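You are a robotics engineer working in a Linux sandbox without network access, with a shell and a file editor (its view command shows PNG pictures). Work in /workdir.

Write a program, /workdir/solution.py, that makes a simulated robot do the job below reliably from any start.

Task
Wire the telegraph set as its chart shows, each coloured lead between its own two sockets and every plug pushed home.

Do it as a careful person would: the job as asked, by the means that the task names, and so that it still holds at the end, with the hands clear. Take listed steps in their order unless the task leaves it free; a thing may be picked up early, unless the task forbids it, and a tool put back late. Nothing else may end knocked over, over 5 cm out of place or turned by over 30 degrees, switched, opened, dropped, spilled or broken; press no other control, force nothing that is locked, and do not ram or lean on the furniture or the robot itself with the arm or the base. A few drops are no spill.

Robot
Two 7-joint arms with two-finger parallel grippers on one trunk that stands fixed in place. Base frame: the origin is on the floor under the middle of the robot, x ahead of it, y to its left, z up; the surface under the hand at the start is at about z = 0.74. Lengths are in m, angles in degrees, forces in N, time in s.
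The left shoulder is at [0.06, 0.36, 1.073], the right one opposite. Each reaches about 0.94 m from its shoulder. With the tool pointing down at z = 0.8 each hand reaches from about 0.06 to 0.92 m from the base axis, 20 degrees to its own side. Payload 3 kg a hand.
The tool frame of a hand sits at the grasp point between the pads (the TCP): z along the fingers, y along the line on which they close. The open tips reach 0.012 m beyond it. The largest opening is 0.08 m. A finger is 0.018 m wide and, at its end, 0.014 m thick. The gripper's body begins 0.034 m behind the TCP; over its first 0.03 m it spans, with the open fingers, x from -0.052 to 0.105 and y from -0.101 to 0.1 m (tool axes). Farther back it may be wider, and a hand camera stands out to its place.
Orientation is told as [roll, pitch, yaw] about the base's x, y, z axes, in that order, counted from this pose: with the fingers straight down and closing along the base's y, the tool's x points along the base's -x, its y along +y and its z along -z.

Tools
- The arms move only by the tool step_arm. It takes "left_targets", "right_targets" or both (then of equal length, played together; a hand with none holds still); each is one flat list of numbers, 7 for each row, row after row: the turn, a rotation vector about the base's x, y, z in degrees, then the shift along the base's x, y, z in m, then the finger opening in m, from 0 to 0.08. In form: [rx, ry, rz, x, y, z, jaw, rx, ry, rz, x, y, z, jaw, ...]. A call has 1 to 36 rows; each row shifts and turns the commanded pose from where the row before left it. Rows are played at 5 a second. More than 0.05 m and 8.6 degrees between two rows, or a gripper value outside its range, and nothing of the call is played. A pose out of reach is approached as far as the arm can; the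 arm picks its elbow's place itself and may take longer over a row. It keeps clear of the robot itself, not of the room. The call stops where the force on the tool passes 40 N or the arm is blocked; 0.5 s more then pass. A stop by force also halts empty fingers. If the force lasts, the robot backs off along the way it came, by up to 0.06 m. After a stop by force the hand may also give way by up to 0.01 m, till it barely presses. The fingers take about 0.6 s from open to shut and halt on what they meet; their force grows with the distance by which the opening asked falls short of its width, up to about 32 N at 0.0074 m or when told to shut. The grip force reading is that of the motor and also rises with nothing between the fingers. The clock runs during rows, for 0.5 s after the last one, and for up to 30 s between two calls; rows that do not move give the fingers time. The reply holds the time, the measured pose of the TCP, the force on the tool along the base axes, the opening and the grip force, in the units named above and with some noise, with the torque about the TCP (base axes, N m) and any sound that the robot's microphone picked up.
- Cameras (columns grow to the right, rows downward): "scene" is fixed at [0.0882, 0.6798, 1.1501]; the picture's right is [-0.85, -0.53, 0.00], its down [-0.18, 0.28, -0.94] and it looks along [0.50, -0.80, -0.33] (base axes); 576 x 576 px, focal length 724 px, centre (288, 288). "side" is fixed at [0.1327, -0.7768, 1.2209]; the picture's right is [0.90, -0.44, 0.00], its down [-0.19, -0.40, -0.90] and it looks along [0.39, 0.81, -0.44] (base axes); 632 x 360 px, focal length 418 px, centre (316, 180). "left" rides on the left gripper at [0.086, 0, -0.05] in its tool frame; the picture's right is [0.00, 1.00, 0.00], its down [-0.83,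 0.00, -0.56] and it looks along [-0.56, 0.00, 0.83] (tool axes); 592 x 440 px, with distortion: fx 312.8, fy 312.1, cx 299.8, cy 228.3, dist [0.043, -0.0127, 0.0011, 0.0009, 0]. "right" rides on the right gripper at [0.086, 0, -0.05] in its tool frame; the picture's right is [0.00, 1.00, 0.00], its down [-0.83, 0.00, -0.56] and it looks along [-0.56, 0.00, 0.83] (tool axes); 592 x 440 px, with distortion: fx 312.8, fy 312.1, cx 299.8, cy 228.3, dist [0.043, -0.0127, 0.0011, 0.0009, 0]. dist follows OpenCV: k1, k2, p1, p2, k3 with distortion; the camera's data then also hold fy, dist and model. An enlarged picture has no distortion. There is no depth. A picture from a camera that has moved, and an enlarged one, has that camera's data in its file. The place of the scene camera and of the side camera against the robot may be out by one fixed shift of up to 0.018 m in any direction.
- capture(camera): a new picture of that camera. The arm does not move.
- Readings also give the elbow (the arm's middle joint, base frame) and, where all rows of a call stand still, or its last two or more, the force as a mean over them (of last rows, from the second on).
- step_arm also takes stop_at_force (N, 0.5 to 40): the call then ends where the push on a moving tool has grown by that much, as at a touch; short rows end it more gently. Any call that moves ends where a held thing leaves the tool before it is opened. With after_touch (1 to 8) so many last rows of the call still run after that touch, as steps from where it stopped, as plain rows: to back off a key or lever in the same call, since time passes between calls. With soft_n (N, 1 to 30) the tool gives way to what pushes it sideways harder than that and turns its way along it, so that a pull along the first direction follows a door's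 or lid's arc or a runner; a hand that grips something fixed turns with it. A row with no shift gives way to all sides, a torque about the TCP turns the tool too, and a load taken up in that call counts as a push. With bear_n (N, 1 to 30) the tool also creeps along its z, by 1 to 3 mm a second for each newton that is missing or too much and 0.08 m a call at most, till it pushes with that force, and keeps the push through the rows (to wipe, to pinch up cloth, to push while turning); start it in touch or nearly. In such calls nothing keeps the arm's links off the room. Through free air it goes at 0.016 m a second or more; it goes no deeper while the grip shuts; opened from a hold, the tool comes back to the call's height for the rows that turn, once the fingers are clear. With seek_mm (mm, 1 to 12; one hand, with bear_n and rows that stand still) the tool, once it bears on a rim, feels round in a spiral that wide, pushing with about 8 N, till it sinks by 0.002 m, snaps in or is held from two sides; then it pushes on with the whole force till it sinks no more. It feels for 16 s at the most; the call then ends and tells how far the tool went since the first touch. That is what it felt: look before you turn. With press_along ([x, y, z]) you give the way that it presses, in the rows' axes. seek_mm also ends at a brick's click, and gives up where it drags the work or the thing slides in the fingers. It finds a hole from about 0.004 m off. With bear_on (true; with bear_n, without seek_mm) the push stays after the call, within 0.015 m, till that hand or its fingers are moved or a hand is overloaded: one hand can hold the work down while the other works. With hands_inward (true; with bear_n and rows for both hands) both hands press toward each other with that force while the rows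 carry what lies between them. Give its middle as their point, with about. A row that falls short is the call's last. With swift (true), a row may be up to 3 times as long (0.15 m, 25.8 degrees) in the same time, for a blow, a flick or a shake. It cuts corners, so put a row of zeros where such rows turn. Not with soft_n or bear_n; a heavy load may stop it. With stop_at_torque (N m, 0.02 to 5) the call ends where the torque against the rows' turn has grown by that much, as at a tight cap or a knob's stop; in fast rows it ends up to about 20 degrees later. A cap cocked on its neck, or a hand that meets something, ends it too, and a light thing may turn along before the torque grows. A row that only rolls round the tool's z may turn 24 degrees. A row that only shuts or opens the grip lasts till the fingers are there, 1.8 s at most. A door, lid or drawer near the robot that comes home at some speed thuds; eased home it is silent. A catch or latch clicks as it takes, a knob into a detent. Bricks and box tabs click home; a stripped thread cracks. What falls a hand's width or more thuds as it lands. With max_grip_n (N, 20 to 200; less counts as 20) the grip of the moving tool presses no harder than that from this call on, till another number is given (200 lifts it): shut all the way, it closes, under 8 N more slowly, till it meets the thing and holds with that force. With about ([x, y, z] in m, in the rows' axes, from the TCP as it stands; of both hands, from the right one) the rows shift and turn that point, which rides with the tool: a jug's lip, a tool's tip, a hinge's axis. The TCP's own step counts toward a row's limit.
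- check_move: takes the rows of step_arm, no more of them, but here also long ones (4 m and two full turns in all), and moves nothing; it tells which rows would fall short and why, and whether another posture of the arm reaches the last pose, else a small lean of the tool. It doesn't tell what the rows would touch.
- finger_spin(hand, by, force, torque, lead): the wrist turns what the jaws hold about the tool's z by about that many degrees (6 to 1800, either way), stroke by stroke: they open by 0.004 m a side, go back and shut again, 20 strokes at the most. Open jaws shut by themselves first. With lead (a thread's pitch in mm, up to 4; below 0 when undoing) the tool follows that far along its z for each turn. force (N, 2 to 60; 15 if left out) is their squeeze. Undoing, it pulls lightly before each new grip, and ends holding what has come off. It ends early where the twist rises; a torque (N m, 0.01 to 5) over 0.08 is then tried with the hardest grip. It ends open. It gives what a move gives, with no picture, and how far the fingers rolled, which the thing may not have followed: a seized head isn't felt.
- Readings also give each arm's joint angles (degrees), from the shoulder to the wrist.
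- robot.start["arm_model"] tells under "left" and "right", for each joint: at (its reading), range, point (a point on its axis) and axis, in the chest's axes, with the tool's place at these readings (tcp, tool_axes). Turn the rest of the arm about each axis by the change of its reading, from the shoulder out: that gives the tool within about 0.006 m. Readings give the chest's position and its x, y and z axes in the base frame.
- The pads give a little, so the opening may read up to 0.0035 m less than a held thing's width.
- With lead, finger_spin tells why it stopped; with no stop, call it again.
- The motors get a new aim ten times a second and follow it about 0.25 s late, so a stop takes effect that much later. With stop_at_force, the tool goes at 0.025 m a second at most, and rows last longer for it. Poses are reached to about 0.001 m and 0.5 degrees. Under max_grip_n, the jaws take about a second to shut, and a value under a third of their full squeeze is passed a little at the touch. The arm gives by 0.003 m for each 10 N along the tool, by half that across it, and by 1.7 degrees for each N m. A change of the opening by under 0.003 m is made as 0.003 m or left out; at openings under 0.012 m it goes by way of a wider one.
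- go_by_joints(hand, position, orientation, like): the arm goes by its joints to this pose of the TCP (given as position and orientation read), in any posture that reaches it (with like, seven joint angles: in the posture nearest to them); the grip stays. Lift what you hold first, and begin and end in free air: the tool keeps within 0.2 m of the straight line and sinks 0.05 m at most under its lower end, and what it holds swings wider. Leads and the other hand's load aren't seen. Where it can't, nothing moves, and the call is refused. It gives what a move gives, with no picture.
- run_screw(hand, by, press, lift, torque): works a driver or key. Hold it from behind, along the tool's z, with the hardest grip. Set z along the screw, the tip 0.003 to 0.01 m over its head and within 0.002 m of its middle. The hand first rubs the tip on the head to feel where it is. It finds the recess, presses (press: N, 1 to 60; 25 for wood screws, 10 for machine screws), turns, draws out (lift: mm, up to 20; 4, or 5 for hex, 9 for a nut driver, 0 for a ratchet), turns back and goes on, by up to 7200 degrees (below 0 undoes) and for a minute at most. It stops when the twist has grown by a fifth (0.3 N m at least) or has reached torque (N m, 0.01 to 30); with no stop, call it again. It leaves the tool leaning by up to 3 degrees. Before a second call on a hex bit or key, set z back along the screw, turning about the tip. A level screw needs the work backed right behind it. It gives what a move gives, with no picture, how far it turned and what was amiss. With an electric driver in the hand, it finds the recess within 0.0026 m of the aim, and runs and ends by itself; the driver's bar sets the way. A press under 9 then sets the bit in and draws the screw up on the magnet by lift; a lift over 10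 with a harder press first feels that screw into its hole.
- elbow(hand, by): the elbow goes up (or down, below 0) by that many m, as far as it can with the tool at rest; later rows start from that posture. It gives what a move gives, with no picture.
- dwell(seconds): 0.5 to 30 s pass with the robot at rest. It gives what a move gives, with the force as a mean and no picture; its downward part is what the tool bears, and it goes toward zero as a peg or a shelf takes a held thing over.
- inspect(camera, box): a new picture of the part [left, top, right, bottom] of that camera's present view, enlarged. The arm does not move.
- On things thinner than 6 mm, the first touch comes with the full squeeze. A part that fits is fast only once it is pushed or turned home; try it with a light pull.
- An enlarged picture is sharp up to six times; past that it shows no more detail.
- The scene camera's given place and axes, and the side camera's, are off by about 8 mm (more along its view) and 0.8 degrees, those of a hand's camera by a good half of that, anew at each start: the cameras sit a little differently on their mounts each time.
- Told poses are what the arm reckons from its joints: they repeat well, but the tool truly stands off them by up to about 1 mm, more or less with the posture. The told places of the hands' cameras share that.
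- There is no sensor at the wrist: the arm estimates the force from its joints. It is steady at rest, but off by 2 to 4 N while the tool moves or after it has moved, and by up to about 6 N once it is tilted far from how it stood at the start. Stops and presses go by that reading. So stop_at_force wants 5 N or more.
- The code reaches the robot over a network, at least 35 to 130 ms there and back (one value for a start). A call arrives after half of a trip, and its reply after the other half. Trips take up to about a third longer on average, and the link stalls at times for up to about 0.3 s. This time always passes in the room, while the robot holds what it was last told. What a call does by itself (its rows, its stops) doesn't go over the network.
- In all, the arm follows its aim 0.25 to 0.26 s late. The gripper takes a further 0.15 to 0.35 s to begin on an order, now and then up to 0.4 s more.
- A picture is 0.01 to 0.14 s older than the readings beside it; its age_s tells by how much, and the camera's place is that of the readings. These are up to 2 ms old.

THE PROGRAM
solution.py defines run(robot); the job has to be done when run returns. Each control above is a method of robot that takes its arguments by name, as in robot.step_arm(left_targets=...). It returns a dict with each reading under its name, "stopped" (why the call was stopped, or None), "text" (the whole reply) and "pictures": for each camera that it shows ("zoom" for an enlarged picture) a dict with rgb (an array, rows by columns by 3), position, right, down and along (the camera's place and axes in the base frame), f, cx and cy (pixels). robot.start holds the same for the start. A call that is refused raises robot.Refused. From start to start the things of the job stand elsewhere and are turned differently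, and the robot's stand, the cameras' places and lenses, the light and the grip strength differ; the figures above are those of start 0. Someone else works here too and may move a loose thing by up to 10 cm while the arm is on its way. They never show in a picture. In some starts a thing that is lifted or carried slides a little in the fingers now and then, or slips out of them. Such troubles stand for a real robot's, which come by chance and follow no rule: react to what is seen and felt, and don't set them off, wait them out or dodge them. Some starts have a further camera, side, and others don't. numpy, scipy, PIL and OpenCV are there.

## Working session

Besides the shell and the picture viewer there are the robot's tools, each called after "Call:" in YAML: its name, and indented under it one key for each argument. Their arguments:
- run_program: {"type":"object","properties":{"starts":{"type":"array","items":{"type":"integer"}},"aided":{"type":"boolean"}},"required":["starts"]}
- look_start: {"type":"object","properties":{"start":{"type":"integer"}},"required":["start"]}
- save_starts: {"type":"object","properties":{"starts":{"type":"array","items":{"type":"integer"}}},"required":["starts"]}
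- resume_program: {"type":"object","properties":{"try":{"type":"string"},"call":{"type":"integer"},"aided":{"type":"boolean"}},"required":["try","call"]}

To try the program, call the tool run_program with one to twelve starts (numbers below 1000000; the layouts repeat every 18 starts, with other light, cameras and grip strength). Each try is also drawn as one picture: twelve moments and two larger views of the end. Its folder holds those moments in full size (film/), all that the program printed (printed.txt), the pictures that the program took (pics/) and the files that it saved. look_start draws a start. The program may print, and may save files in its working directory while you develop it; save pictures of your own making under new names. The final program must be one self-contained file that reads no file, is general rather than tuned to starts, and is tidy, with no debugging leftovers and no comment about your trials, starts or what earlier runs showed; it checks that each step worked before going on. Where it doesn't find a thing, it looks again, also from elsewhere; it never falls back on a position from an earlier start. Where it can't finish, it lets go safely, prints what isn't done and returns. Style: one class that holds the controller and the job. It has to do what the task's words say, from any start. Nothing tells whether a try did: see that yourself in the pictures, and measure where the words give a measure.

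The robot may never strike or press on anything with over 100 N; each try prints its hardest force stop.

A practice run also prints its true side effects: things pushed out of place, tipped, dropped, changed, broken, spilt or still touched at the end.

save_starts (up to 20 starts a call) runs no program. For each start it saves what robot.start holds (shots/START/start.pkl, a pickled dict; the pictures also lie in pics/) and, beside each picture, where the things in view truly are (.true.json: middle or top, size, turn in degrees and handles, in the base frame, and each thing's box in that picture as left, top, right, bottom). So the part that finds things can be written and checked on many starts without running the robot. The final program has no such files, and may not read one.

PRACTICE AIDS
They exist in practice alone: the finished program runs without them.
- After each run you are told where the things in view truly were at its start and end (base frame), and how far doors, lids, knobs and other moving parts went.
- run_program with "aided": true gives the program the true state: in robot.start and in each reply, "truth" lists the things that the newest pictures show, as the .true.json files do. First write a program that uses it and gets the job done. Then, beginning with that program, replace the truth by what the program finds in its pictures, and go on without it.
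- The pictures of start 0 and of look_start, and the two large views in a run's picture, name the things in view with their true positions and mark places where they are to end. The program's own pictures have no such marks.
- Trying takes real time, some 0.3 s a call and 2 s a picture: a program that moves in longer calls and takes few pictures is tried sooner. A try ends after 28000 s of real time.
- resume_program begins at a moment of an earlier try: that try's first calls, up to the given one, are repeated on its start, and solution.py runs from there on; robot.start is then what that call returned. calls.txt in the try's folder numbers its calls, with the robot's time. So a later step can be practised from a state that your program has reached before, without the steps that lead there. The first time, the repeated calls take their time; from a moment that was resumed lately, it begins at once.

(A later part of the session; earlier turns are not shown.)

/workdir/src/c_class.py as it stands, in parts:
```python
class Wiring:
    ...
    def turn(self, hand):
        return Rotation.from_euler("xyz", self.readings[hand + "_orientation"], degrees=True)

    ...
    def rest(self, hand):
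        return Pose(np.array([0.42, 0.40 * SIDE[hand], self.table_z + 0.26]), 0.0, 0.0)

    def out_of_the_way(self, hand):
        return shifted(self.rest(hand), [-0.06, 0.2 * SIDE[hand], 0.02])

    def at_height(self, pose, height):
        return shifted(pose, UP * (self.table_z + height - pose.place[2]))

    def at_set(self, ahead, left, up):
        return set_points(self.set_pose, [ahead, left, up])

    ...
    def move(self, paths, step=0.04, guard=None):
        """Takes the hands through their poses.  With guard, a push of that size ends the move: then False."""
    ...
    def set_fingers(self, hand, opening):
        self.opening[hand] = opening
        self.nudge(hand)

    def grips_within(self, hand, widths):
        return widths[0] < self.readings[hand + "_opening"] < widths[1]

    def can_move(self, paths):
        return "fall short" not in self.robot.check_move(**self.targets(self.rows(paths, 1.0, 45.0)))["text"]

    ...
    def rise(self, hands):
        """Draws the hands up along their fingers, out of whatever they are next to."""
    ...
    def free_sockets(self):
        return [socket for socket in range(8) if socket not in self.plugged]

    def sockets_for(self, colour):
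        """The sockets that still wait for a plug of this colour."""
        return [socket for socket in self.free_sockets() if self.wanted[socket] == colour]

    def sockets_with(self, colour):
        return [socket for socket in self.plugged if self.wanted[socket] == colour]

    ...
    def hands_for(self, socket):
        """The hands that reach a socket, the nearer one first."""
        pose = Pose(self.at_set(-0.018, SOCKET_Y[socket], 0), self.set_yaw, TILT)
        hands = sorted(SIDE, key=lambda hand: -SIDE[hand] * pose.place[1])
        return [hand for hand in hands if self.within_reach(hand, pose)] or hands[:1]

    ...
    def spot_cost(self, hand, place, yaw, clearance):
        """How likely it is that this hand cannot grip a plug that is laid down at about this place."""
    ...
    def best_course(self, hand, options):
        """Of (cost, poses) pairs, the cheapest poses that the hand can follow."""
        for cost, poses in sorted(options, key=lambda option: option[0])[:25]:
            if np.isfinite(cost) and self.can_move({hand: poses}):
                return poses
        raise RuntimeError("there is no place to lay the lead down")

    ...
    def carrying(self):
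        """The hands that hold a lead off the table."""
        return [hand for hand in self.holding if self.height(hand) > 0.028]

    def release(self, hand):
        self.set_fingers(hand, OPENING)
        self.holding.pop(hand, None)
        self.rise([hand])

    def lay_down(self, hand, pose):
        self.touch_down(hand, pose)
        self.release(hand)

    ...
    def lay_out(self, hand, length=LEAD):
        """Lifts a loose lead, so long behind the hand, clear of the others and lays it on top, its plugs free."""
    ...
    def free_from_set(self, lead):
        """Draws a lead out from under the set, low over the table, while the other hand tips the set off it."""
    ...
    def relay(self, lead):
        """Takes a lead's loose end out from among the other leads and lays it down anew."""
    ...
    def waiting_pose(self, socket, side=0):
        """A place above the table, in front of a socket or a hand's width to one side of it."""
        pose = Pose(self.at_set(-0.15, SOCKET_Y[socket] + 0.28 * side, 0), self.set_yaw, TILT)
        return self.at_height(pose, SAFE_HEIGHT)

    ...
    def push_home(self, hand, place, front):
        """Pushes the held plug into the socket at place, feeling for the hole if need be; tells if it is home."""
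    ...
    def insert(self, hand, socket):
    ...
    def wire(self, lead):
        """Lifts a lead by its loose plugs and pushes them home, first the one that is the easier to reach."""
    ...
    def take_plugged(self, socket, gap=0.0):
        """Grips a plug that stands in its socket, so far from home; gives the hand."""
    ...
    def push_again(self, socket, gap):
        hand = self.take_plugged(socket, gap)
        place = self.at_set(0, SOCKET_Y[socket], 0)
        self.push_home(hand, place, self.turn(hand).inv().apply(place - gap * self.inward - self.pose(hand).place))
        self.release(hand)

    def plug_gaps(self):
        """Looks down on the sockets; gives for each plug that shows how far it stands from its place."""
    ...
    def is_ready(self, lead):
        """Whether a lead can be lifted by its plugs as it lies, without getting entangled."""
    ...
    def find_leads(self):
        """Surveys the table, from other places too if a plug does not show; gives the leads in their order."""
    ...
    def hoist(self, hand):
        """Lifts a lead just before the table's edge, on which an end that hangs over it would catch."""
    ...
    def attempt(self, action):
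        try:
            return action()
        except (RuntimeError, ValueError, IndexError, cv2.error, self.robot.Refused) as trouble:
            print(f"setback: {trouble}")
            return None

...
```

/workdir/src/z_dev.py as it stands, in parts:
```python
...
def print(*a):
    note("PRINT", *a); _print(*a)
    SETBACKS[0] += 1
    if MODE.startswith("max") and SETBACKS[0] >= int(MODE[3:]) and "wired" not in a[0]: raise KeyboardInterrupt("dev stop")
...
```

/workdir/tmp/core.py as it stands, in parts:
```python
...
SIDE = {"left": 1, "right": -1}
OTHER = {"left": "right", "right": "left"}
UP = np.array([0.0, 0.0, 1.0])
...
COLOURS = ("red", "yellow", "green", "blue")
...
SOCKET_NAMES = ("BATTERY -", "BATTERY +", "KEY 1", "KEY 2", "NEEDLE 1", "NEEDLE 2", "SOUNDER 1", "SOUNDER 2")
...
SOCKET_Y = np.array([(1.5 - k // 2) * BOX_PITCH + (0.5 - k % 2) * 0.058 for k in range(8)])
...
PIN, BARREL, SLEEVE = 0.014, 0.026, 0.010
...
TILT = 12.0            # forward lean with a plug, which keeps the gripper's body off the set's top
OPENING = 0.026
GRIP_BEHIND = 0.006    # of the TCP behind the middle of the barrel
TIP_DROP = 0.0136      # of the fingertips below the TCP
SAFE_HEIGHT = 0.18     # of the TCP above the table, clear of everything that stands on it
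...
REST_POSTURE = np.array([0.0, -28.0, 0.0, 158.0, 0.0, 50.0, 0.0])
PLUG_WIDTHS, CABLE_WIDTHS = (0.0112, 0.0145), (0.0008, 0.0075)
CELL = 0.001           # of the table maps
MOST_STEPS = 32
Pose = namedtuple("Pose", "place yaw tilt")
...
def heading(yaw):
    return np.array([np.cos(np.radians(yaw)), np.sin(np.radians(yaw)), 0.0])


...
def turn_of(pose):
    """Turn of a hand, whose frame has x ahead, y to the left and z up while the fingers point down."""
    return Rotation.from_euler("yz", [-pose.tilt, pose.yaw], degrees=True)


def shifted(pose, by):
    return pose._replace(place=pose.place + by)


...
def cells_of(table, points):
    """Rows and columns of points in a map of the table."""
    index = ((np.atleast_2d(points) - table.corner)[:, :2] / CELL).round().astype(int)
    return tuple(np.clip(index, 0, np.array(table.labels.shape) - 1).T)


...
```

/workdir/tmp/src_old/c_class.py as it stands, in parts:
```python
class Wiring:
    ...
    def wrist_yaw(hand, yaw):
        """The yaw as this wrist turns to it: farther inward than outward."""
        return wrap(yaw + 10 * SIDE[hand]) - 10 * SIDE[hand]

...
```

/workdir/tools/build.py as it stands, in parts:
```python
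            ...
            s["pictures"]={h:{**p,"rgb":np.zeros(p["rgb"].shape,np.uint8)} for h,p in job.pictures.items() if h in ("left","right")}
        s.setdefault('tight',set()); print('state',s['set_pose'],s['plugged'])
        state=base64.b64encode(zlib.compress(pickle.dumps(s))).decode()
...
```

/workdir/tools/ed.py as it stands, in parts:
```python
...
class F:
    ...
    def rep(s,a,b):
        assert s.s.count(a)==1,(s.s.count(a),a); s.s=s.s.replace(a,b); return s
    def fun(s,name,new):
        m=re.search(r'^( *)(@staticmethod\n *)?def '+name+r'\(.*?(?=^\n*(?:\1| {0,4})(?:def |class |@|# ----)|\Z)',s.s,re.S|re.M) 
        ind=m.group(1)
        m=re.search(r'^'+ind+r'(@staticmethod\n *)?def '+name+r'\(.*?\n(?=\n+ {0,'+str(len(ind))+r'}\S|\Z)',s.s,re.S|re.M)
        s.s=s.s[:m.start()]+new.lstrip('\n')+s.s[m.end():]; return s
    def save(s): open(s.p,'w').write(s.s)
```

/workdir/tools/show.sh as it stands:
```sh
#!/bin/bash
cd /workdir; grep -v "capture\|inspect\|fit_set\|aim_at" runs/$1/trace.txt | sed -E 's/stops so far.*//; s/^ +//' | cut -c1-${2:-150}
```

View /workdir/runs/038_start106/film.png

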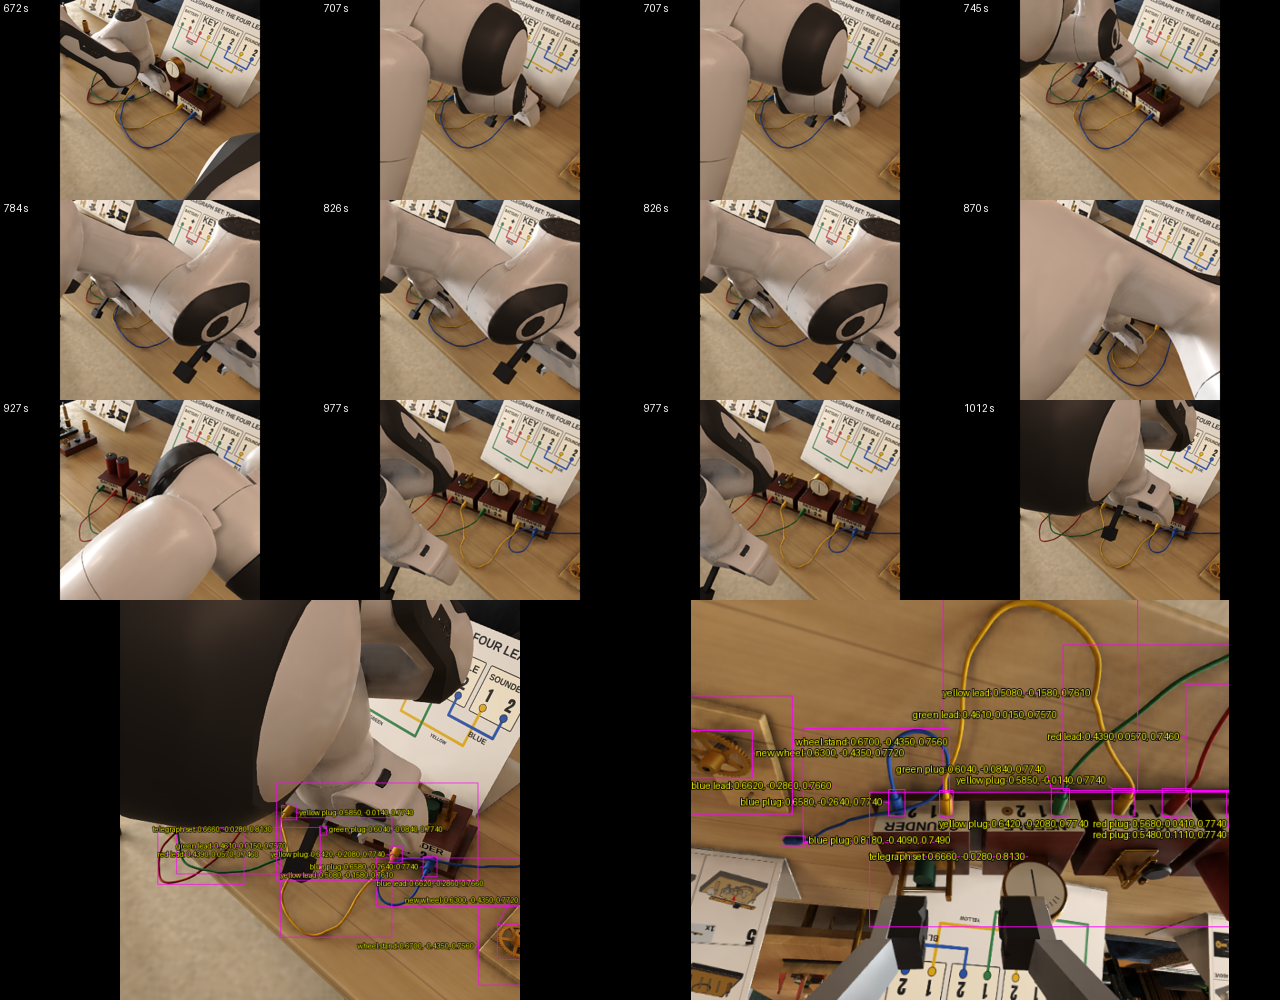

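```bash
cd /workdir && tools/show.sh 038_start106 210 | sed -n 120,260p
```

```text
> pick (3, (0.3856, left, ([0.4971 0.072  0.7458], 10.91, 12)), (0.0008, 0.0075))
#121 t845.3  l [0.4974, 0.0717, 0.9191] [0.2, -11.9, 10.8] F[0.1, 0.9, 0.1] o0.026 
#122 t846.6  l [0.4968, 0.072, 0.798] [0.0, -11.9, 10.8] F[1.1, 0.1, 1.5] o0.026 
#123 t849.2 {'stop_at_force': 8} l [0.4976, 0.0731, 0.7591] [0.0, -11.9, 10.8] F[1.5, -0.5, 1.3] o0.026 
#124 t851.7 {'stop_at_force': 6} l [0.4968, 0.0719, 0.7539] [-0.3, -12.1, 11.0] F[1.4, 0.6, 1.3] o0.026 stopped in row 10 (left hand): the force on the tool changed by as much as was asked; the commanded pose n
#125 t852.5  l [0.4976, 0.0731, 0.7549] [0.1, -11.9, 10.8] F[0.7, 0.0, -0.4] o0.026 
< touch_down True 0.0s
#126 t854.0  l [0.4973, 0.0723, 0.7549] [0.1, -11.9, 10.9] F[1.5, 0.2, 0.2] o0.0031 
> put_plug_down (left, 0.0396)
#127 t855.9  r [0.359, -0.6004, 1.0188] [0.1, 0.0, 0.1] F[0.3, 2.6, -0.6] o0.0257 
< course ([ 0.4998 -0.3202  0.7988], -90, 12) ([ 0.4998 -0.3202  0.7988], -90, 12) cost [0.99, 1.19, 1.21] 720
#129 t860.2 {'stop_at_force': 11} l [0.5019, 0.075, 0.8355] [0.1, -11.9, 11.0] F[6.5, 0.2, -3.7] o0.0031 stopped in row 4 (left hand): the force on the tool changed by as much as was asked; the commanded pose n
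#130 t863.2  l [0.5198, -0.1591, 0.7984] [0.4, -11.8, -0.6] F[1.9, 10.2, -1.8] o0.0034 
#131 t863.9  l [0.5207, -0.1604, 0.798] [0.1, -12.2, -1.2] F[3.0, 13.6, -2.0] o0.0034 
#132 t866.7 {'stop_at_force': 8} l [0.5227, -0.1581, 0.7621] [0.6, -12.3, -0.8] F[1.6, 6.3, 1.5] o0.0034 stopped in row 10 (left hand): the force on the tool changed by as much as was asked; the commanded pose 
#133 t867.5  l [0.5221, -0.1597, 0.7623] [0.1, -12.1, -1.1] F[2.7, 12.6, 1.7] o0.0034 
< touch_down False 0.0s
#134 t870.2  l [0.5233, -0.1558, 0.7634] [0.4, -12.1, -1.0] F[0.1, 0.8, 0.3] o0.0263 
#135 t871.7  l [0.5078, -0.1659, 0.9174] [-0.9, -12.0, -1.6] F[1.2, -0.3, -0.6] o0.0263 
! put_plug_down RuntimeError('the blue lead is caught')
! relay RuntimeError('the blue lead is caught')
PRINT setback: the blue lead is caught
#136 t872.7  l [0.5078, -0.1658, 0.9184] [-0.1, -12.0, -1.7] F[0.0, -0.4, -0.5] o0.0263 r [0.3596, -0.5997, 1.0189] [-0.1, 0.0, 0.0] F[-0.9, 1.9, -0.4] o0.0257 
== step at 136
> check_set ()
#137 t876.8  l [0.5468, 0.2198, 0.9662] [0.3, -11.0, -1.2] F[1.0, 0.7, 0.0] o0.0263 r [0.5386, -0.1002, 0.9674] [0.4, -10.7, -1.5] F[-0.9, 0.8, -0.1] o0.0257 
#140 t880.0  l [0.4108, 0.0013, 1.0659] [-0.1, -13.8, 0.2] F[1.1, 0.5, 0.4] o0.0263 r [0.4199, -0.3988, 0.9985] [-0.3, -0.1, 0.4] F[-1.2, 1.1, -0.2] o0.0257 
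< search_set (0.6074837, [ 0.6082 -0.0461  0.7728 16.      0.    ]) 2.5s
#142 t885.0  l [0.4374, 0.0708, 0.966] [0.0, -10.8, 15.7] F[2.0, 2.2, 0.8] o0.0263 r [0.5245, -0.2365, 0.9659] [0.1, -10.9, 16.0] F[0.1, 0.1, 0.4] o0.0257 
#146 t886.9  l [0.4758, 0.1874, 1.0382] [0.1, 17.9, 0.3] F[0.4, 2.7, -3.2] o0.0023 r [0.4748, -0.2326, 1.0399] [-0.1, 18.1, 0.1] F[-2.0, 1.5, -0.9] o0.0016 
#149 t889.4  l [0.4196, 0.3997, 0.9988] [0.1, 0.1, -0.1] F[2.4, 0.7, -0.1] o0.0265 r [0.4199, -0.4004, 0.9973] [0.2, 0.2, -0.1] F[-0.9, 2.1, 0.5] o0.0255 
< survey (<blue cov  [[ 0.527 -0.124] 0 m0.96 L455 r -0.02 loop]>) 1.1s
> relay (<blue cov  [[ 0.527 -0.124] 0 m0.96 L455 r -0.02 loop]>)
> pick_plug (3, (1.475, right, ([ 0.5227 -0.1229  0.7458], 0.4477, 12)))
#152 t892.3  r [0.5225, -0.1223, 0.9199] [-0.3, -11.9, 0.5] F[-0.3, -0.2, 0.8] o0.0255 
#154 t893.8  r [0.5249, -0.1254, 0.7985] [0.2, -12.3, 0.4] F[0.4, 0.3, 0.6] o0.0255 
#155 t896.3 {'stop_at_force': 8} r [0.5252, -0.1261, 0.7592] [-0.2, -11.9, 0.4] F[0.1, 1.3, 1.0] o0.0255 
#156 t898.3 {'stop_at_force': 6} r [0.5248, -0.1258, 0.754] [-0.1, -11.8, 0.4] F[0.9, -1.2, 1.3] o0.0255 stopped in row 7 (right hand): the force on the tool changed by as much as was asked; the commanded pose 
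#157 t899.1  r [0.5242, -0.1253, 0.7551] [0.2, -12.2, 0.3] F[1.3, -0.3, -0.5] o0.0255 
< touch_down True 0.0s
#158 t900.6  r [0.5242, -0.1252, 0.755] [0.2, -12.2, 0.3] F[1.3, -0.1, -0.7] o0.013 
> put_plug_down (right, 0.004204)
#159 t902.7  l [0.3594, 0.6004, 1.0189] [0.0, 0.2, -0.1] F[0.5, -1.0, -0.3] o0.0265 
< course ([ 0.8129 -0.4108  0.7988], -30, 12) ([ 0.8129 -0.4108  0.7988], -30, 12) cost [0.65, 0.88, 0.99] 720
#161 t927.0 {'stop_at_force': 14} r [0.8126, -0.4113, 0.7997] [0.0, -11.7, -29.7] F[0.2, 1.3, -0.5] o0.013 
#162 t927.8  r [0.8126, -0.4112, 0.7984] [-0.1, -12.2, -30.1] F[0.4, 1.1, 0.1] o0.013 
#163 t930.3 {'stop_at_force': 8} r [0.8127, -0.4112, 0.7593] [0.3, -12.0, -30.2] F[0.0, 2.4, 1.6] o0.013 
#164 t932.7 {'stop_at_force': 6} r [0.8126, -0.4112, 0.7552] [-0.2, -11.8, -30.2] F[0.5, 1.8, 2.0] o0.013 stopped in row 9 (right hand): the force on the tool changed by as much as was asked; the commanded pose
#165 t933.4  r [0.8134, -0.4103, 0.756] [0.3, -12.0, -29.7] F[0.0, 0.5, 0.3] o0.013 
< touch_down True 0.0s
#166 t934.6  r [0.8134, -0.4104, 0.756] [0.3, -12.0, -29.7] F[-0.1, 0.3, 0.5] o0.026 
#167 t936.1  r [0.8035, -0.4056, 0.9169] [-0.3, -12.2, -29.6] F[-0.7, 0.3, -0.4] o0.026 
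#168 t937.1  l [0.3595, 0.6001, 1.0189] [0.1, 0.2, -0.1] F[0.2, 0.8, 0.1] o0.0265 r [0.8036, -0.4049, 0.9196] [0.3, -11.9, -29.7] F[1.0, 0.6, -0.1] o0.026 
== step at 168
> check_set ()
#169 t941.2  l [0.4368, 0.0728, 0.9652] [0.0, -10.7, 16.1] F[-0.3, 0.0, 2.2] o0.0265 r [0.5235, -0.236, 0.9655] [0.0, -11.0, 15.7] F[0.0, 1.4, 0.2] o0.026 
#173 t943.7  l [0.4748, 0.1867, 1.0389] [-0.1, 18.0, -0.2] F[1.1, 2.7, -1.2] o0.0029 r [0.4749, -0.2326, 1.0401] [0.0, 18.0, 0.1] F[-0.7, 3.4, -2.4] o0.0018 
#176 t946.8  l [0.4209, 0.4009, 0.9988] [0.0, -0.1, -0.2] F[1.0, -0.2, 0.6] o0.0257 r [0.4199, -0.4004, 0.9981] [-0.2, 0.0, -0.1] F[0.0, 3.1, 0.3] o0.026 
< survey (<blue cov  [[ 0.27  -0.242] noplug L485 NOGRIP]>) 1.0s
#178 t950.1  l [0.5547, 0.1873, 1.0788] [0.1, 18.4, 0.3] F[1.9, 2.4, -1.6] o0.0016 r [0.5547, -0.2321, 1.0793] [-0.1, 18.4, -0.1] F[-2.7, 2.1, -0.9] o0.0018 
#181 t953.4  l [0.4226, 0.4002, 0.9988] [0.0, 0.2, -0.1] F[0.2, -0.5, -0.8] o0.0255 r [0.4208, -0.4007, 0.9989] [0.0, 0.0, 0.3] F[-1.8, 3.0, -0.8] o0.0257 
#182 go_by_joints {'hand': 'right', 'position': [0.42, -0.4, 0.9987532868510661], 'orientation': [0.0, 0.0, 0.0], 'like': [0.0, -28.0, 0.0, 158.0, 0.0, 50.0, 0.0]}
< survey (<blue cov  [[ 0.456 -0.056] noplug L485 NOGRIP loop]>) 1.1s
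#184 t957.9  l [0.4145, 0.1868, 1.1191] [0.2, 17.9, 0.1] F[-0.2, 3.1, -3.4] o0.001 r [0.4149, -0.2335, 1.1202] [0.1, 17.9, -0.1] F[-0.5, 2.0, -1.7] o0.0016 
#187 t960.4  l [0.4207, 0.4009, 0.9984] [-0.3, 0.2, 0.2] F[0.7, -1.4, -2.0] o0.026 r [0.4193, -0.3999, 0.9986] [0.1, 0.3, 0.1] F[0.2, 1.7, -0.1] o0.0255 
< survey (<blue cov  [[ 0.278 -0.576] noplug L485 NOGRIP]>) 1.0s
> relay (<blue cov  [[ 0.27  -0.242] noplug L485 NOGRIP]>)
> rake (3, [[ 0.27  -0.242] noplug L485 NOGRIP])
#189 t963.3  r [0.3308, -0.1911, 0.9186] [-0.1, -15.1, 15.8] F[0.7, 1.0, 0.2] o0.0 
#190 t964.9  r [0.3318, -0.1901, 0.7992] [0.0, -15.1, 15.8] F[0.9, 0.7, 0.6] o0.0 
#191 t967.5 {'stop_at_force': 8} r [0.3306, -0.1904, 0.7589] [0.0, -15.1, 16.2] F[0.4, 2.0, 1.0] o0.0 
#192 t970.8 {'stop_at_force': 6} r [0.3305, -0.1902, 0.7455] [0.0, -15.1, 15.8] F[-0.1, 0.1, 1.2] o0.0 
#193 t971.6  r [0.3302, -0.1901, 0.752] [0.0, -15.1, 15.8] F[1.3, 1.9, -1.1] o0.0 
< touch_down True 0.0s
#194 t973.7 {'stop_at_force': 15} r [0.293, -0.2019, 0.7523] [0.0, -15.1, 15.8] F[2.2, 1.6, -0.4] o0.0 
#195 t974.5  r [0.2995, -0.1989, 0.7825] [0.0, -14.9, 16.0] F[-0.3, 1.5, -0.6] o0.0 
#196 t976.8  r [0.2874, -0.2027, 0.917] [-0.1, -14.7, 16.1] F[0.4, 1.1, -1.0] o0.0 
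< rake True 0.0s
#197 t978.2  r [0.2875, -0.2027, 0.9169] [0.0, -14.8, 16.1] F[-0.6, 0.2, 0.7] o0.026 
#198 t979.1  l [0.4209, 0.4005, 0.999] [-0.1, 0.1, 0.2] F[0.4, 2.6, -0.4] o0.026 r [0.2874, -0.2025, 0.9192] [0.0, -14.8, 16.1] F[-0.5, 0.3, 0.6] o0.026 
== step at 198
> check_set ()
#199 t982.0  l [0.4301, 0.1819, 0.9765] [-0.1, -7.5, 10.4] F[1.4, -0.1, -1.0] o0.026 r [0.4349, -0.2236, 0.9493] [0.1, -13.4, 16.1] F[0.3, 1.0, -0.2] o0.026  right hand out of reach, approached as far as the ar
! check_set RuntimeError('the left arm fell short')
PRINT setback: the left arm fell short
#200 t983.0  l [0.4302, 0.1819, 0.9764] [-0.1, -7.4, 10.4] F[1.6, -0.2, -0.9] o0.026 r [0.435, -0.2239, 0.9485] [0.1, -13.4, 16.1] F[0.2, 1.2, 0.5] o0.026 
== step at 200
> check_set ()
#201 t983.7  l [0.4321, 0.1453, 0.9724] [0.1, -8.6, 12.3] F[0.6, 2.1, -0.2] o0.026 r [0.445, -0.2254, 0.9506] [-0.1, -14.0, 16.1] F[-1.2, 0.3, -1.0] o0.026  right hand out of reach, approached as far as the arm
! check_set RuntimeError('the left arm fell short')
PRINT setback: the left arm fell short
#202 t984.7  l [0.4321, 0.1457, 0.9725] [0.0, -8.5, 12.3] F[0.9, 2.0, -0.3] o0.026 r [0.4448, -0.2256, 0.9506] [-0.1, -14.0, 16.1] F[-0.8, 0.6, -0.6] o0.026 
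== step at 202
> check_set ()
#203 t985.4  l [0.4334, 0.1209, 0.9704] [-0.1, -9.3, 13.7] F[1.7, 0.4, 0.3] o0.026 r [0.4506, -0.2265, 0.9525] [0.1, -14.4, 16.1] F[-1.2, 1.0, -0.6] o0.026  right hand out of reach, approached as far as the arm
! check_set RuntimeError('the left arm fell short')
PRINT setback: the left arm fell short
#204 t986.4  l [0.4332, 0.1208, 0.9704] [-0.2, -9.3, 13.6] F[1.8, 0.6, 0.1] o0.026 r [0.4502, -0.2262, 0.9526] [0.1, -14.5, 16.1] F[-1.0, 0.7, -0.6] o0.026 
== step at 204
> check_set ()
#205 t987.1  l [0.435, 0.0964, 0.9679] [0.4, -10.0, 15.0] F[0.8, 1.0, 0.2] o0.026 r [0.4569, -0.2273, 0.9532] [-0.1, -14.6, 16.1] F[0.4, -0.1, 1.0] o0.026  right hand out of reach, approached as far as the arm 
! check_set RuntimeError('the left arm fell short')
PRINT setback: the left arm fell short
#206 t988.0  l [0.4347, 0.0966, 0.9682] [0.2, -10.0, 14.9] F[0.6, 0.4, -0.2] o0.026 r [0.4565, -0.2272, 0.9537] [-0.2, -14.7, 16.1] F[0.5, 0.8, 1.4] o0.026 
== step at 206
> check_set ()
#207 t988.8  l [0.4358, 0.0848, 0.9668] [-0.2, -10.3, 15.0] F[-0.2, 2.0, -0.1] o0.026 r [0.4599, -0.2277, 0.9543] [0.0, -15.1, 16.0] F[-0.3, 0.7, 0.4] o0.026  right hand out of reach, approached as far as the a
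! check_set RuntimeError('the left arm fell short')
PRINT setback: the left arm fell short
#208 t989.8  l [0.4358, 0.0849, 0.9665] [-0.1, -10.5, 15.3] F[0.7, 1.2, -0.3] o0.026 r [0.4599, -0.2277, 0.9543] [0.0, -15.1, 16.0] F[-0.3, 0.7, 0.3] o0.026 
== step at 208
> check_set ()
#209 t990.6  l [0.4361, 0.0789, 0.9669] [0.0, -10.5, 15.4] F[0.5, 2.1, -0.4] o0.026 r [0.4642, -0.2287, 0.9563] [0.3, -15.6, 16.0] F[-1.0, 2.1, 0.5] o0.026  right hand out of reach, approached as far as the arm
! check_set RuntimeError('the right arm fell short')
PRINT setback: the right arm fell short
#210 t991.6  l [0.4361, 0.0788, 0.9669] [-0.1, -10.5, 15.3] F[0.3, 2.0, -0.6] o0.026 r [0.4641, -0.2281, 0.9569] [-0.2, -15.7, 15.6] F[-0.1, 0.3, 0.0] o0.026 
== step at 210
> check_set ()
#211 t992.3  l [0.4352, 0.075, 0.9661] [0.2, -11.0, 15.8] F[1.7, 1.5, 0.1] o0.026 r [0.4659, -0.2289, 0.9568] [-0.2, -15.7, 15.6] F[-0.7, 0.9, 0.0] o0.026  right hand out of reach, approached as far as the arm 
! check_set RuntimeError('the right arm fell short')
PRINT setback: the right arm fell short
#212 t993.3  l [0.4355, 0.0753, 0.966] [0.2, -11.0, 15.8] F[1.9, 1.3, 0.1] o0.026 r [0.4662, -0.2287, 0.9567] [-0.2, -15.7, 15.6] F[-0.5, 1.1, -0.4] o0.026 
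== step at 212
> check_set ()
#213 t994.0  l [0.4365, 0.0738, 0.966] [-0.1, -10.6, 15.8] F[1.6, 1.4, -0.1] o0.026 r [0.4698, -0.2294, 0.9579] [0.1, -16.2, 16.0] F[-1.3, 2.4, -0.8] o0.026  right hand out of reach, approached as far as the ar
! check_set RuntimeError('the right arm fell short')
PRINT setback: the right arm fell short
#214 t995.0  l [0.4363, 0.074, 0.9659] [-0.1, -10.6, 15.9] F[1.4, 1.6, -0.1] o0.026 r [0.4696, -0.2292, 0.9579] [0.1, -16.2, 16.0] F[-1.4, 2.5, -0.8] o0.026 
== step at 214
> check_set ()
#215 t995.7  l [0.4355, 0.0735, 0.9659] [-0.1, -10.6, 15.8] F[2.3, 1.9, 0.0] o0.026 r [0.4715, -0.2297, 0.9584] [0.1, -16.2, 16.0] F[-1.3, 2.1, 0.6] o0.026  right hand out of reach, approached as far as the arm
! check_set RuntimeError('the right arm fell short')
PRINT setback: the right arm fell short
#216 t996.7  l [0.4354, 0.0735, 0.966] [-0.1, -10.6, 15.8] F[2.3, 2.0, 0.1] o0.026 r [0.4714, -0.2297, 0.9584] [0.1, -16.2, 16.0] F[-1.2, 2.0, 0.6] o0.026 
== step at 216
> check_set ()
#217 t997.4  l [0.4359, 0.0727, 0.9659] [0.2, -11.0, 16.3] F[1.5, 2.6, 0.3] o0.026 r [0.4736, -0.2298, 0.9595] [0.1, -16.2, 16.0] F[-1.4, 1.8, 0.0] o0.026  right hand out of reach, approached as far as the arm 
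! check_set RuntimeError('the right arm fell short')
PRINT setback: the right arm fell short
#218 t998.4  l [0.4359, 0.0727, 0.9659] [0.2, -11.0, 16.3] F[1.6, 2.7, 0.3] o0.026 r [0.4737, -0.2297, 0.9594] [0.1, -16.2, 16.0] F[-1.2, 1.7, -0.1] o0.026 
== step at 218
```

```bash
cd /workdir && for d in runs/03[3-6]*; do n=$(basename $d); s=$(grep -h "^steps:" $d/printed.txt); if grep -q "unplug\|put_plug_down" <<<"$s"; then echo "$n $s"; grep -h "FAULT\|PRINT" $d/trace.txt | sed 's/^/     /'; fi; done; cat tools/ed.py
```

```text
033_start23 steps: relay wire wire relay wire put_plug_down wire relay wire
     PRINT setback: the left hand does not reach NEEDLE 2
     PRINT all four leads are wired as the chart shows, and every plug is home
035_start104 steps: wire relay wire wire wire unplug wire relay wire relay wire relay rake rake relay rake rake relay rake rake relay rake rake relay rake rake relay rake rake relay rake rake relay rake rake
     FAULT near left
     PRINT setback: the lead has slipped out of the fingers
     PRINT setback: the blue plug does not lie as it seemed to
     PRINT setback: the blue plug does not lie as it seemed to
     FAULT both right
     PRINT setback: the lead has slipped out of the fingers
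     PRINT setback: the yellow lead is caught
     PRINT setback: the remaining leads are not to be seen
     PRINT setback: the remaining leads are not to be seen
     PRINT setback: the remaining leads are not to be seen
     PRINT setback: the remaining leads are not to be seen
     PRINT setback: the yellow lead cannot be gripped anywhere
     PRINT setback: the remaining leads are not to be seen
     PRINT setback: the remaining leads are not to be seen
     PRINT setback: the yellow lead cannot be gripped anywhere
     PRINT setback: the yellow lead cannot be gripped anywhere
     PRINT setback: the yellow lead cannot be gripped anywhere
     PRINT setback: the yellow lead cannot be gripped anywhere
     PRINT setback: the yellow lead cannot be gripped anywhere
     PRINT setback: the yellow lead cannot be gripped anywhere
     PRINT setback: the remaining leads are not to be seen
     PRINT setback: the yellow lead cannot be gripped anywhere
035_start106 steps: relay wire wire wire wire relay wire unplug relay rake relay rake relay rake relay rake relay rake relay rake relay rake relay rake relay rake relay rake relay rake relay rake relay rake relay rake relay rake relay rake relay rake relay rake
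     FAULT both right
     PRINT setback: the lead has slipped out of the fingers
     FAULT near left
     PRINT setback: the lead has slipped out of the fingers
     PRINT setback: the lead has slipped out of the fingers
035_start107 steps: relay wire wire wire relay wire wire unplug wire
     FAULT both left
     PRINT setback: the lead has slipped out of the fingers
     FAULT near right
     PRINT setback: the lead has slipped out of the fingers
     PRINT all four leads are wired as the chart shows, and every plug is home
import re
class F:
    def __init__(s,n): s.p=f'/workdir/src/{n}.py'; s.s=open(s.p).read()
    def rep(s,a,b):
        assert s.s.count(a)==1,(s.s.count(a),a); s.s=s.s.replace(a,b); return s
    def fun(s,name,new):
        m=re.search(r'^( *)(@staticmethod\n *)?def '+name+r'\(.*?(?=^\n*(?:\1| {0,4})(?:def |class |@|# ----)|\Z)',s.s,re.S|re.M) 
        ind=m.group(1)
        m=re.search(r'^'+ind+r'(@staticmethod\n *)?def '+name+r'\(.*?\n(?=\n+ {0,'+str(len(ind))+r'}\S|\Z)',s.s,re.S|re.M)
        s.s=s.s[:m.start()]+new.lstrip('\n')+s.s[m.end():]; return s
    def save(s): open(s.p,'w').write(s.s)
```

```bash
cd /workdir && cp -r src tmp/src_before_e4 && cat > tmp/e4.py <<'EOF'
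import sys; sys.path.insert(0,'/workdir/tools')
from ed import F
c=F('c_class')
c.rep('''        self.tight = set()              # sockets whose plug does not come out again
''','')
c.fun('touch_down','''
    def touch_down(self, hand, pose, lift=0.001, least=0.0):
        """Lowers the hand at pose till it touches, and eases off by lift, with the tips at least so high.

        Tells whether the touch came at the table or on a cable that lies flat.
        """
        self.move({hand: [self.at_height(pose, 0.06)]})
        missed = (self.move({hand: [self.at_height(pose, TIP_DROP + 0.007)]}, step=0.004, guard=8)
                  and self.move({hand: [self.at_height(pose, TIP_DROP - 0.007)]}, step=0.001, guard=6))
        touch = self.height(hand) - TIP_DROP
        self.move({hand: [self.at_height(pose, TIP_DROP + max(touch + lift, least))]})
        return touch < 0.0065 and not missed
''')
c.fun('park','''
    def park(self):
        """Brings the arms to rest, and back into the posture from which they reach best."""
        paths = {hand: [self.rest(hand)] for hand in SIDE}
        by_rows = self.can_move(paths) and self.move(paths)
        for hand in SIDE:
            if not by_rows or np.abs(self.readings[hand + "_joint angles"] - REST_POSTURE).max() > 35:
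                self.readings = self.robot.go_by_joints(hand=hand, position=self.rest(hand).place.tolist(),
                                                        orientation=[0.0, 0.0, 0.0], like=REST_POSTURE.tolist())
''')
c.rep('''        self.opening = dict.fromkeys(SIDE, OPENING)
        self.park()
''','''        self.table.labels[:cells_of(self.table, [self.edge - 0.005, 0, 0])[0][0]] = -1
        self.opening = dict.fromkeys(SIDE, OPENING)
        self.park()
''')
c.rep('''        odd[:max(0, int((self.edge + 0.008 - table.corner[0]) / CELL))] = False
''','''        odd[:cells_of(table, [self.edge + 0.008, 0, 0])[0][0]] = False
''')
c.fun('put_back','''
    def put_back(self):
        """Lays down what the hands hold where they took it, or as near to that as the lead lets them."""
        paths = {hand: [self.at_height(self.picked_at[hand], height)
                        for height in (np.clip(self.height(hand), 0.06, SAFE_HEIGHT), 0.06)]
                 for hand in self.carrying()}
        if paths and self.move(paths, guard=13):
            for hand in paths:
                self.touch_down(hand, self.picked_at[hand])
        self.let_go()

    def let_go(self):
        """Lowers whatever the hands still hold right where they are, opens them and lifts them clear."""
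        for hand in self.carrying():
            self.move({hand: [self.at_height(self.pose(hand), 0.02)]}, guard=8)
        for hand in SIDE:
            if abs(self.readings[hand + "_opening"] - OPENING) > 0.004 or self.height(hand) < SAFE_HEIGHT - 0.02:
                self.release(hand)
        self.opening = dict.fromkeys(SIDE, OPENING)
''')
i=c.s.rindex('    def let_go(self):'); j=c.s.index('    def attempt(')
c.s=c.s[:i]+c.s[j:]
c.fun('draw','''
    def draw(self, paths):
        """Moves a held lead, and puts it back if it catches.  A loose one that caught before is pulled harder."""
        colour = self.holding[next(iter(paths))]
        guard = 11 if self.sockets_with(colour) else min(11 + 3 * self.catches[colour], 22)
        if not self.move(paths, guard=guard):
            self.catches[colour] += 1
            self.failed_grips += [self.picked_at[hand].place for hand in paths]
            self.put_back()
            raise RuntimeError(f"the {COLOURS[colour]} lead is caught")

    def lifted_toward(self, hand, goal, height):
        """The hand's pose at that height and a little nearer to goal, which slackens a cable that leads there."""
        pose = self.pose(hand)
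        way = (goal - pose.place) * [1, 1, 0]
        return self.at_height(shifted(pose, way * 0.05 / max(np.linalg.norm(way), 0.05)), height)
''')
c.fun('put_plug_down','''
    def put_plug_down(self, hand, ahead=0.0):
        """Lays down a half-wired lead's free plug, so far ahead of the hand, where it can be gripped again."""
        colour, start = self.holding[hand], self.pose(hand)
        taker = self.hands_for(self.sockets_for(colour)[0])[0]
        centre = self.at_set(-0.08, SOCKET_Y[self.sockets_with(colour)[0]], 0)
        clearance = self.clearance(colour)
        options = []
        for radius, way, slant in product((0.2, 0.25, 0.29, 0.33), self.set_yaw + np.arange(80, 281, 5),
                                          range(-60, 61, 30)):
            pose = Pose(centre + (radius - ahead) * heading(way), wrist_yaw(hand, way + slant), TILT)
            cost = (self.spot_cost(hand, pose.place, pose.yaw, clearance)
                    + self.spot_cost(taker, pose.place + ahead * heading(pose.yaw), pose.yaw, clearance))
            cost += np.linalg.norm(pose.place - start.place) + abs(pose.yaw - start.yaw) / 400 + abs(slant) / 100
            options.append((cost, [self.at_height(pose, height) for height in (SAFE_HEIGHT - 0.02, 0.06)]))
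        self.move({OTHER[hand]: [self.out_of_the_way(OTHER[hand])]})
        course = self.best_course(hand, options)
        self.draw({hand: [self.lifted_toward(hand, centre, SAFE_HEIGHT - 0.02), *course]})
        self.lay_down(hand, course[-1])
        self.catches[colour], self.failed_grips = 0, []
''')
c.fun('lift_by_one_plug','''
    def lift_by_one_plug(self, hand, socket):
        goal = self.waiting_pose(socket)
        self.move({OTHER[hand]: [self.out_of_the_way(OTHER[hand])]})
        self.draw({hand: [shifted(self.pose(hand), 0.02 * UP), self.lifted_toward(hand, goal.place, SAFE_HEIGHT), goal]})
''')
c.rep('''            if nearest < 0.043 or room < 0.005 or blocked:''','''            if nearest < 0.043 or room < 0.005 or start.place[0] < self.edge + 0.08 or blocked:''')
c.rep('''for end in ends if end.cramped):''','''for end in ends if end.cramped and not lead.half_wired):''')
i=c.s.index('    def take_plugged('); j=c.s.index('    def plug_gaps(')
c.s=c.s[:i]+'''    def push_again(self, socket, gap):
        """Grips a plug that stands in its socket, so far from home, and pushes it in."""
        hand, place = self.hands_for(socket)[0], self.at_set(0, SOCKET_Y[socket], 0)
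        pose = Pose(self.at_set(-gap - BARREL / 2 - GRIP_BEHIND, SOCKET_Y[socket], 0.007), self.set_yaw, TILT)
        above = shifted(pose, 0.05 * turn_of(pose).apply(UP) - 0.01 * self.inward)
        self.move({hand: [self.at_height(above, SAFE_HEIGHT)], OTHER[hand]: [self.out_of_the_way(OTHER[hand])]})
        if self.move({hand: [above, pose]}, guard=10) and self.move({hand: [pose]}, guard=10):
            self.set_fingers(hand, 0.0)
        if not self.grips_within(hand, PLUG_WIDTHS):
            raise RuntimeError(f"the plug in {SOCKET_NAMES[socket]} cannot be gripped")
        self.push_home(hand, place, self.turn(hand).inv().apply(place - gap * self.inward - self.pose(hand).place))
        self.release(hand)

'''+c.s[j:]
c.fun('next_lead','''
    def next_lead(self):
        """Takes one step on one lead."""
        lead = self.find_leads()[0]
        if self.is_ready(lead):
            self.wire(lead)
        else:
            self.rearranged[lead.colour] += 1
            if not (lead.trapped and self.free_from_set(lead)):
                self.relay(lead)
''')
c.rep('''        if not grip:
            return self.relay(lead)
''','''        if not grip:
            return False
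''').rep('''        self.put_back()
        self.catches[colour] = 0
''','''        self.put_back()
        self.catches[colour] = 0
        return True
''').rep('''"""Draws a lead out from under the set, low over the table, while the other hand tips the set off it."""''',
'''"""Draws a lead out from under the set while the other hand tips the set off it; False if it has no grip."""''')
c.fun('stow','''
    def stow(self):
        """After a setback, lays down a lead that hangs from one hand so that it can be taken again."""
        lost = [hand for hand in self.holding if self.readings[hand + "_opening"] < CABLE_WIDTHS[0]]
        for hand in lost:
            self.release(hand)
        if self.carrying():
            self.rise(self.carrying())
        if len(self.holding) == 1 and self.carrying():
            (hand, colour), = self.holding.items()
            if self.sockets_with(colour):
                self.put_plug_down(hand)
                return
            if lost:
                self.hoist(hand)
            self.lay_out(hand)
''')
c.fun('run','''
    def run(self):
        for _ in range(MOST_STEPS):
            done = self.attempt(self.step)
            if done is None:
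                for tidying in (self.stow, self.put_back, self.let_go, self.park):
                    self.attempt(tidying)
            elif done:
                break
        self.attempt(self.park)
        if done:
            print("all four leads are wired as the chart shows, and every plug is home")
        elif self.free_sockets():
            print("not done; sockets without a plug:", [SOCKET_NAMES[socket] for socket in self.free_sockets()])
        else:
            print("not done; not every plug was seen to be home")
''')
c.rep('''                    self.failed_grips.append(start.place)
                self.rise([hand])
''','''                    self.failed_grips.append(start.place)
                self.rise([hand])
                self.opening[hand] = OPENING
''')
c.rep('''            self.rise([other])
''','''            self.rise([other])
            self.opening[other] = OPENING
''')
c.rep('''    def attempt(self, action):
''','''    def attempt(self, action):
        """What the action gives, or None after a setback."""
''')
c.save()
z=F('z_dev'); z.rep(' unplug hoist',' hoist'); z.save()
EOF
python3 tmp/e4.py && sed -i "s/s.setdefault('tight',set()); //" tools/build.py && grep -n "def release" -A5 src/c_class.py && grep -n "def rise" -A9 src/c_class.py && python3 tools/build.py full && cat tools/smoke.py && python3 tools/smoke.py 033_start37 60
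```

```text
532:    def release(self, hand):
533-        self.set_fingers(hand, OPENING)
534-        self.holding.pop(hand, None)
535-        self.rise([hand])
536-
537-    def lay_down(self, hand, pose):
122:    def rise(self, hands):
123-        """Draws the hands up along their fingers, out of whatever they are next to."""
124-        paths = {}
125-        for hand in hands:
126-            pose, missing = self.pose(hand), max(0.0, SAFE_HEIGHT - self.height(hand))
127-            first = shifted(pose, turn_of(pose).apply(UP) * min(missing, 0.05))
128-            paths[hand] = [first, shifted(first, UP * max(0.0, missing - 0.05))]
129-        self.move(paths)
130-
131-    def touch_down(self, hand, pose, lift=0.001, least=0.0):
# runs solution.py offline against a logged run, as far as the log fits
import sys,os; sys.path.insert(0,'/workdir/tools'); sys.path.insert(0,'/workdir')
import replay, importlib, tempfile
class R(replay.Replay):
    def __getattr__(self,name):
        f=replay.Replay.__getattr__(self,name)
        def g(**k):
            if self.i>int(sys.argv[2]): raise KeyboardInterrupt
            return f(**k)
        return g
r=R(sys.argv[1]); os.chdir(tempfile.mkdtemp()); import solution
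try: solution.run(r)
except KeyboardInterrupt: pass
print('reached',r.i)
setback: the left arm fell short
setback: the left arm fell short
steps: relay
reached 61
```

```bash
cd /workdir && grep -n "FAULT\|== step at" runs/035_start104/trace.txt | sed -n 1,12p | tr '\n' ' '; echo; grep -n "FAULT\|== step at" runs/035_start107/trace.txt | tr '\n' ' '; python3 tools/build.py full 035_start106:411
```

```text
1:== step at 0 115:== step at 101 152:== step at 136 214:FAULT near left 223:== step at 193 243:== step at 209 262:== step at 224 295:== step at 254 376:== step at 323 424:== step at 373 457:FAULT both right 481:== step at 416 
1:== step at 0 66:== step at 59 146:== step at 129 179:FAULT both left 203:== step at 175 288:== step at 247 326:== step at 280 407:== step at 348 470:FAULT near right 479:== step at 403 514:== step at 432 595:== step at 498 state [ 0.6807  0.0568  0.7726 -0.8243 -0.0206] {0, 1, 2, 3, 4, 6, 7}
```

Call:
resume_program:
  try: "035_start106"
  call: 411
  aided: true

```text
start 106: the program ran to its end; ended at 806 s after 73 calls; force stops 0; side effects: none; picture: runs/039_start106/film.png
truly, at the start (base frame, m): red lead middle [0.605, 0.075, 0.743]; red plug middle [0.586, 0.312, 0.747], turned 5.0 degrees; red plug middle [0.625, -0.162, 0.747], turned -175.0 degrees; yellow lead middle [0.506, -0.098, 0.743]; yellow plug middle [0.477, 0.139, 0.747], turned 12.0 degrees; yellow plug middle [0.527, -0.335, 0.747], turned -175.0 degrees; blue lead middle [0.538, -0.008, 0.743]; blue plug middle [0.546, 0.23, 0.747], turned -4.0 degrees; blue plug middle [0.565, -0.241, 0.747], turned -161.0 degrees; green lead middle [0.486, 0.17, 0.743]; green plug middle [0.5, 0.407, 0.747], turned -4.0 degrees; green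 plug middle [0.471, -0.068, 0.747], turned 176.0 degrees; knurled nut middle [0.505, 0.47, 0.747], turned -90.0 degrees; swivel mirror middle [0.594, 0.515, 0.784], turned -75.0 degrees; black eyepiece middle [0.65, 0.515, 0.77], turned -90.0 degrees; brass column middle [0.5, 0.555, 0.757], turned -90.0 degrees
truly, at the end (base frame, m): red lead middle [0.551, 0.177, 0.752]; red plug middle [0.672, 0.151, 0.774], turned -91.0 degrees; red plug middle [0.674, 0.223, 0.774], turned -91.0 degrees; yellow lead middle [0.551, -0.015, 0.755]; yellow plug middle [0.667, -0.109, 0.774], turned -90.0 degrees; yellow plug middle [0.671, 0.093, 0.774], turned -92.0 degrees; blue lead middle [0.57, -0.064, 0.759]; blue plug middle [0.666, -0.167, 0.774], turned -91.0 degrees; blue plug middle [0.669, -0.037, 0.774], turned 91.0 degrees; green lead middle [0.561, 0.157, 0.757]; green plug middle [0.675, 0.281, 0.774], turned -91.0 degrees; green plug middle [0.669, 0.021, 0.774], turned -91.0 degrees; knurled nut middle [0.505, 0.47, 0.747], turned -90.0 degrees; swivel mirror middle [0.594, 0.515, 0.784], turned -75.0 degrees; brass column middle [0.5, 0.555, 0.757], turned -90.0 degrees; new wheel middle [0.63, -0.435, 0.772], turned -90.0 degrees
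all four leads are wired as the chart shows, and every plug is home
steps: relay pick put_plug_down wire
```

```bash
cd /workdir && python3 tools/build.py full 035_start107:403
```

```text
state [ 0.6059 -0.0657  0.7727 -2.502   0.3717] {0, 1, 2, 3, 5, 6, 7}
```

Call:
resume_program:
  try: "035_start107"
  call: 403
  aided: true

```text
start 107: the program ran to its end; ended at 781 s after 74 calls; force stops 0; side effects: none; picture: runs/040_start107/film.png
truly, at the start (base frame, m): red lead middle [0.533, 0.057, 0.743]; red plug middle [0.542, 0.294, 0.747], turned -2.0 degrees; red plug middle [0.526, -0.179, 0.747], turned 169.0 degrees; yellow lead middle [0.48, -0.222, 0.743]; yellow plug middle [0.455, 0.003, 0.747], turned -15.0 degrees; yellow plug middle [0.506, -0.453, 0.747], turned 168.0 degrees; blue lead middle [0.508, -0.149, 0.745]; blue plug middle [0.559, 0.08, 0.747], turned -2.0 degrees; blue plug middle [0.442, -0.377, 0.747], turned 168.0 degrees; green lead middle [0.42, -0.039, 0.743]; green plug middle [0.452, 0.196, 0.747], turned -8.0 degrees; green plug middle [0.385, -0.275, 0.747], turned 172.0 degrees; telegraph set middle [0.668, -0.069, 0.813], turned -93.0 degrees; new wheel middle [0.53, -0.535, 0.772], turned -90.0 degrees; wheel stand middle [0.57, -0.535, 0.756], turned -90.0 degrees; thumb nut middle [0.555, -0.664, 0.82], turned -90.0 degrees
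truly, at the end (base frame, m): red lead middle [0.478, 0.079, 0.753]; red plug middle [0.599, 0.028, 0.774], turned -93.0 degrees; red plug middle [0.603, 0.1, 0.774], turned -93.0 degrees; yellow lead middle [0.472, -0.126, 0.754]; yellow plug middle [0.586, -0.231, 0.774], turned -93.0 degrees; yellow plug middle [0.596, -0.03, 0.774], turned -93.0 degrees; blue lead middle [0.464, -0.224, 0.753]; blue plug middle [0.583, -0.289, 0.774], turned -92.0 degrees; blue plug middle [0.589, -0.159, 0.774], turned -93.0 degrees; green lead middle [0.489, 0.041, 0.756]; green plug middle [0.605, 0.158, 0.774], turned -93.0 degrees; green plug middle [0.592, -0.102, 0.774], turned -92.0 degrees; swivel mirror middle [0.494, 0.415, 0.784], turned -75.0 degrees; brass column middle [0.4, 0.455, 0.757], turned -90.0 degrees; knurled nut middle [0.405, 0.37, 0.747], turned -90.0 degrees; black eyepiece middle [0.55, 0.415, 0.77], turned -90.0 degrees
all four leads are wired as the chart shows, and every plug is home
steps: relay pick put_plug_down wire
```

```bash
cd /workdir && python3 tools/build.py full 035_start104:193
```

```text
state [ 0.5849  0.0553  0.7739 -4.8878  0.0468] {0, 4, 7}
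```

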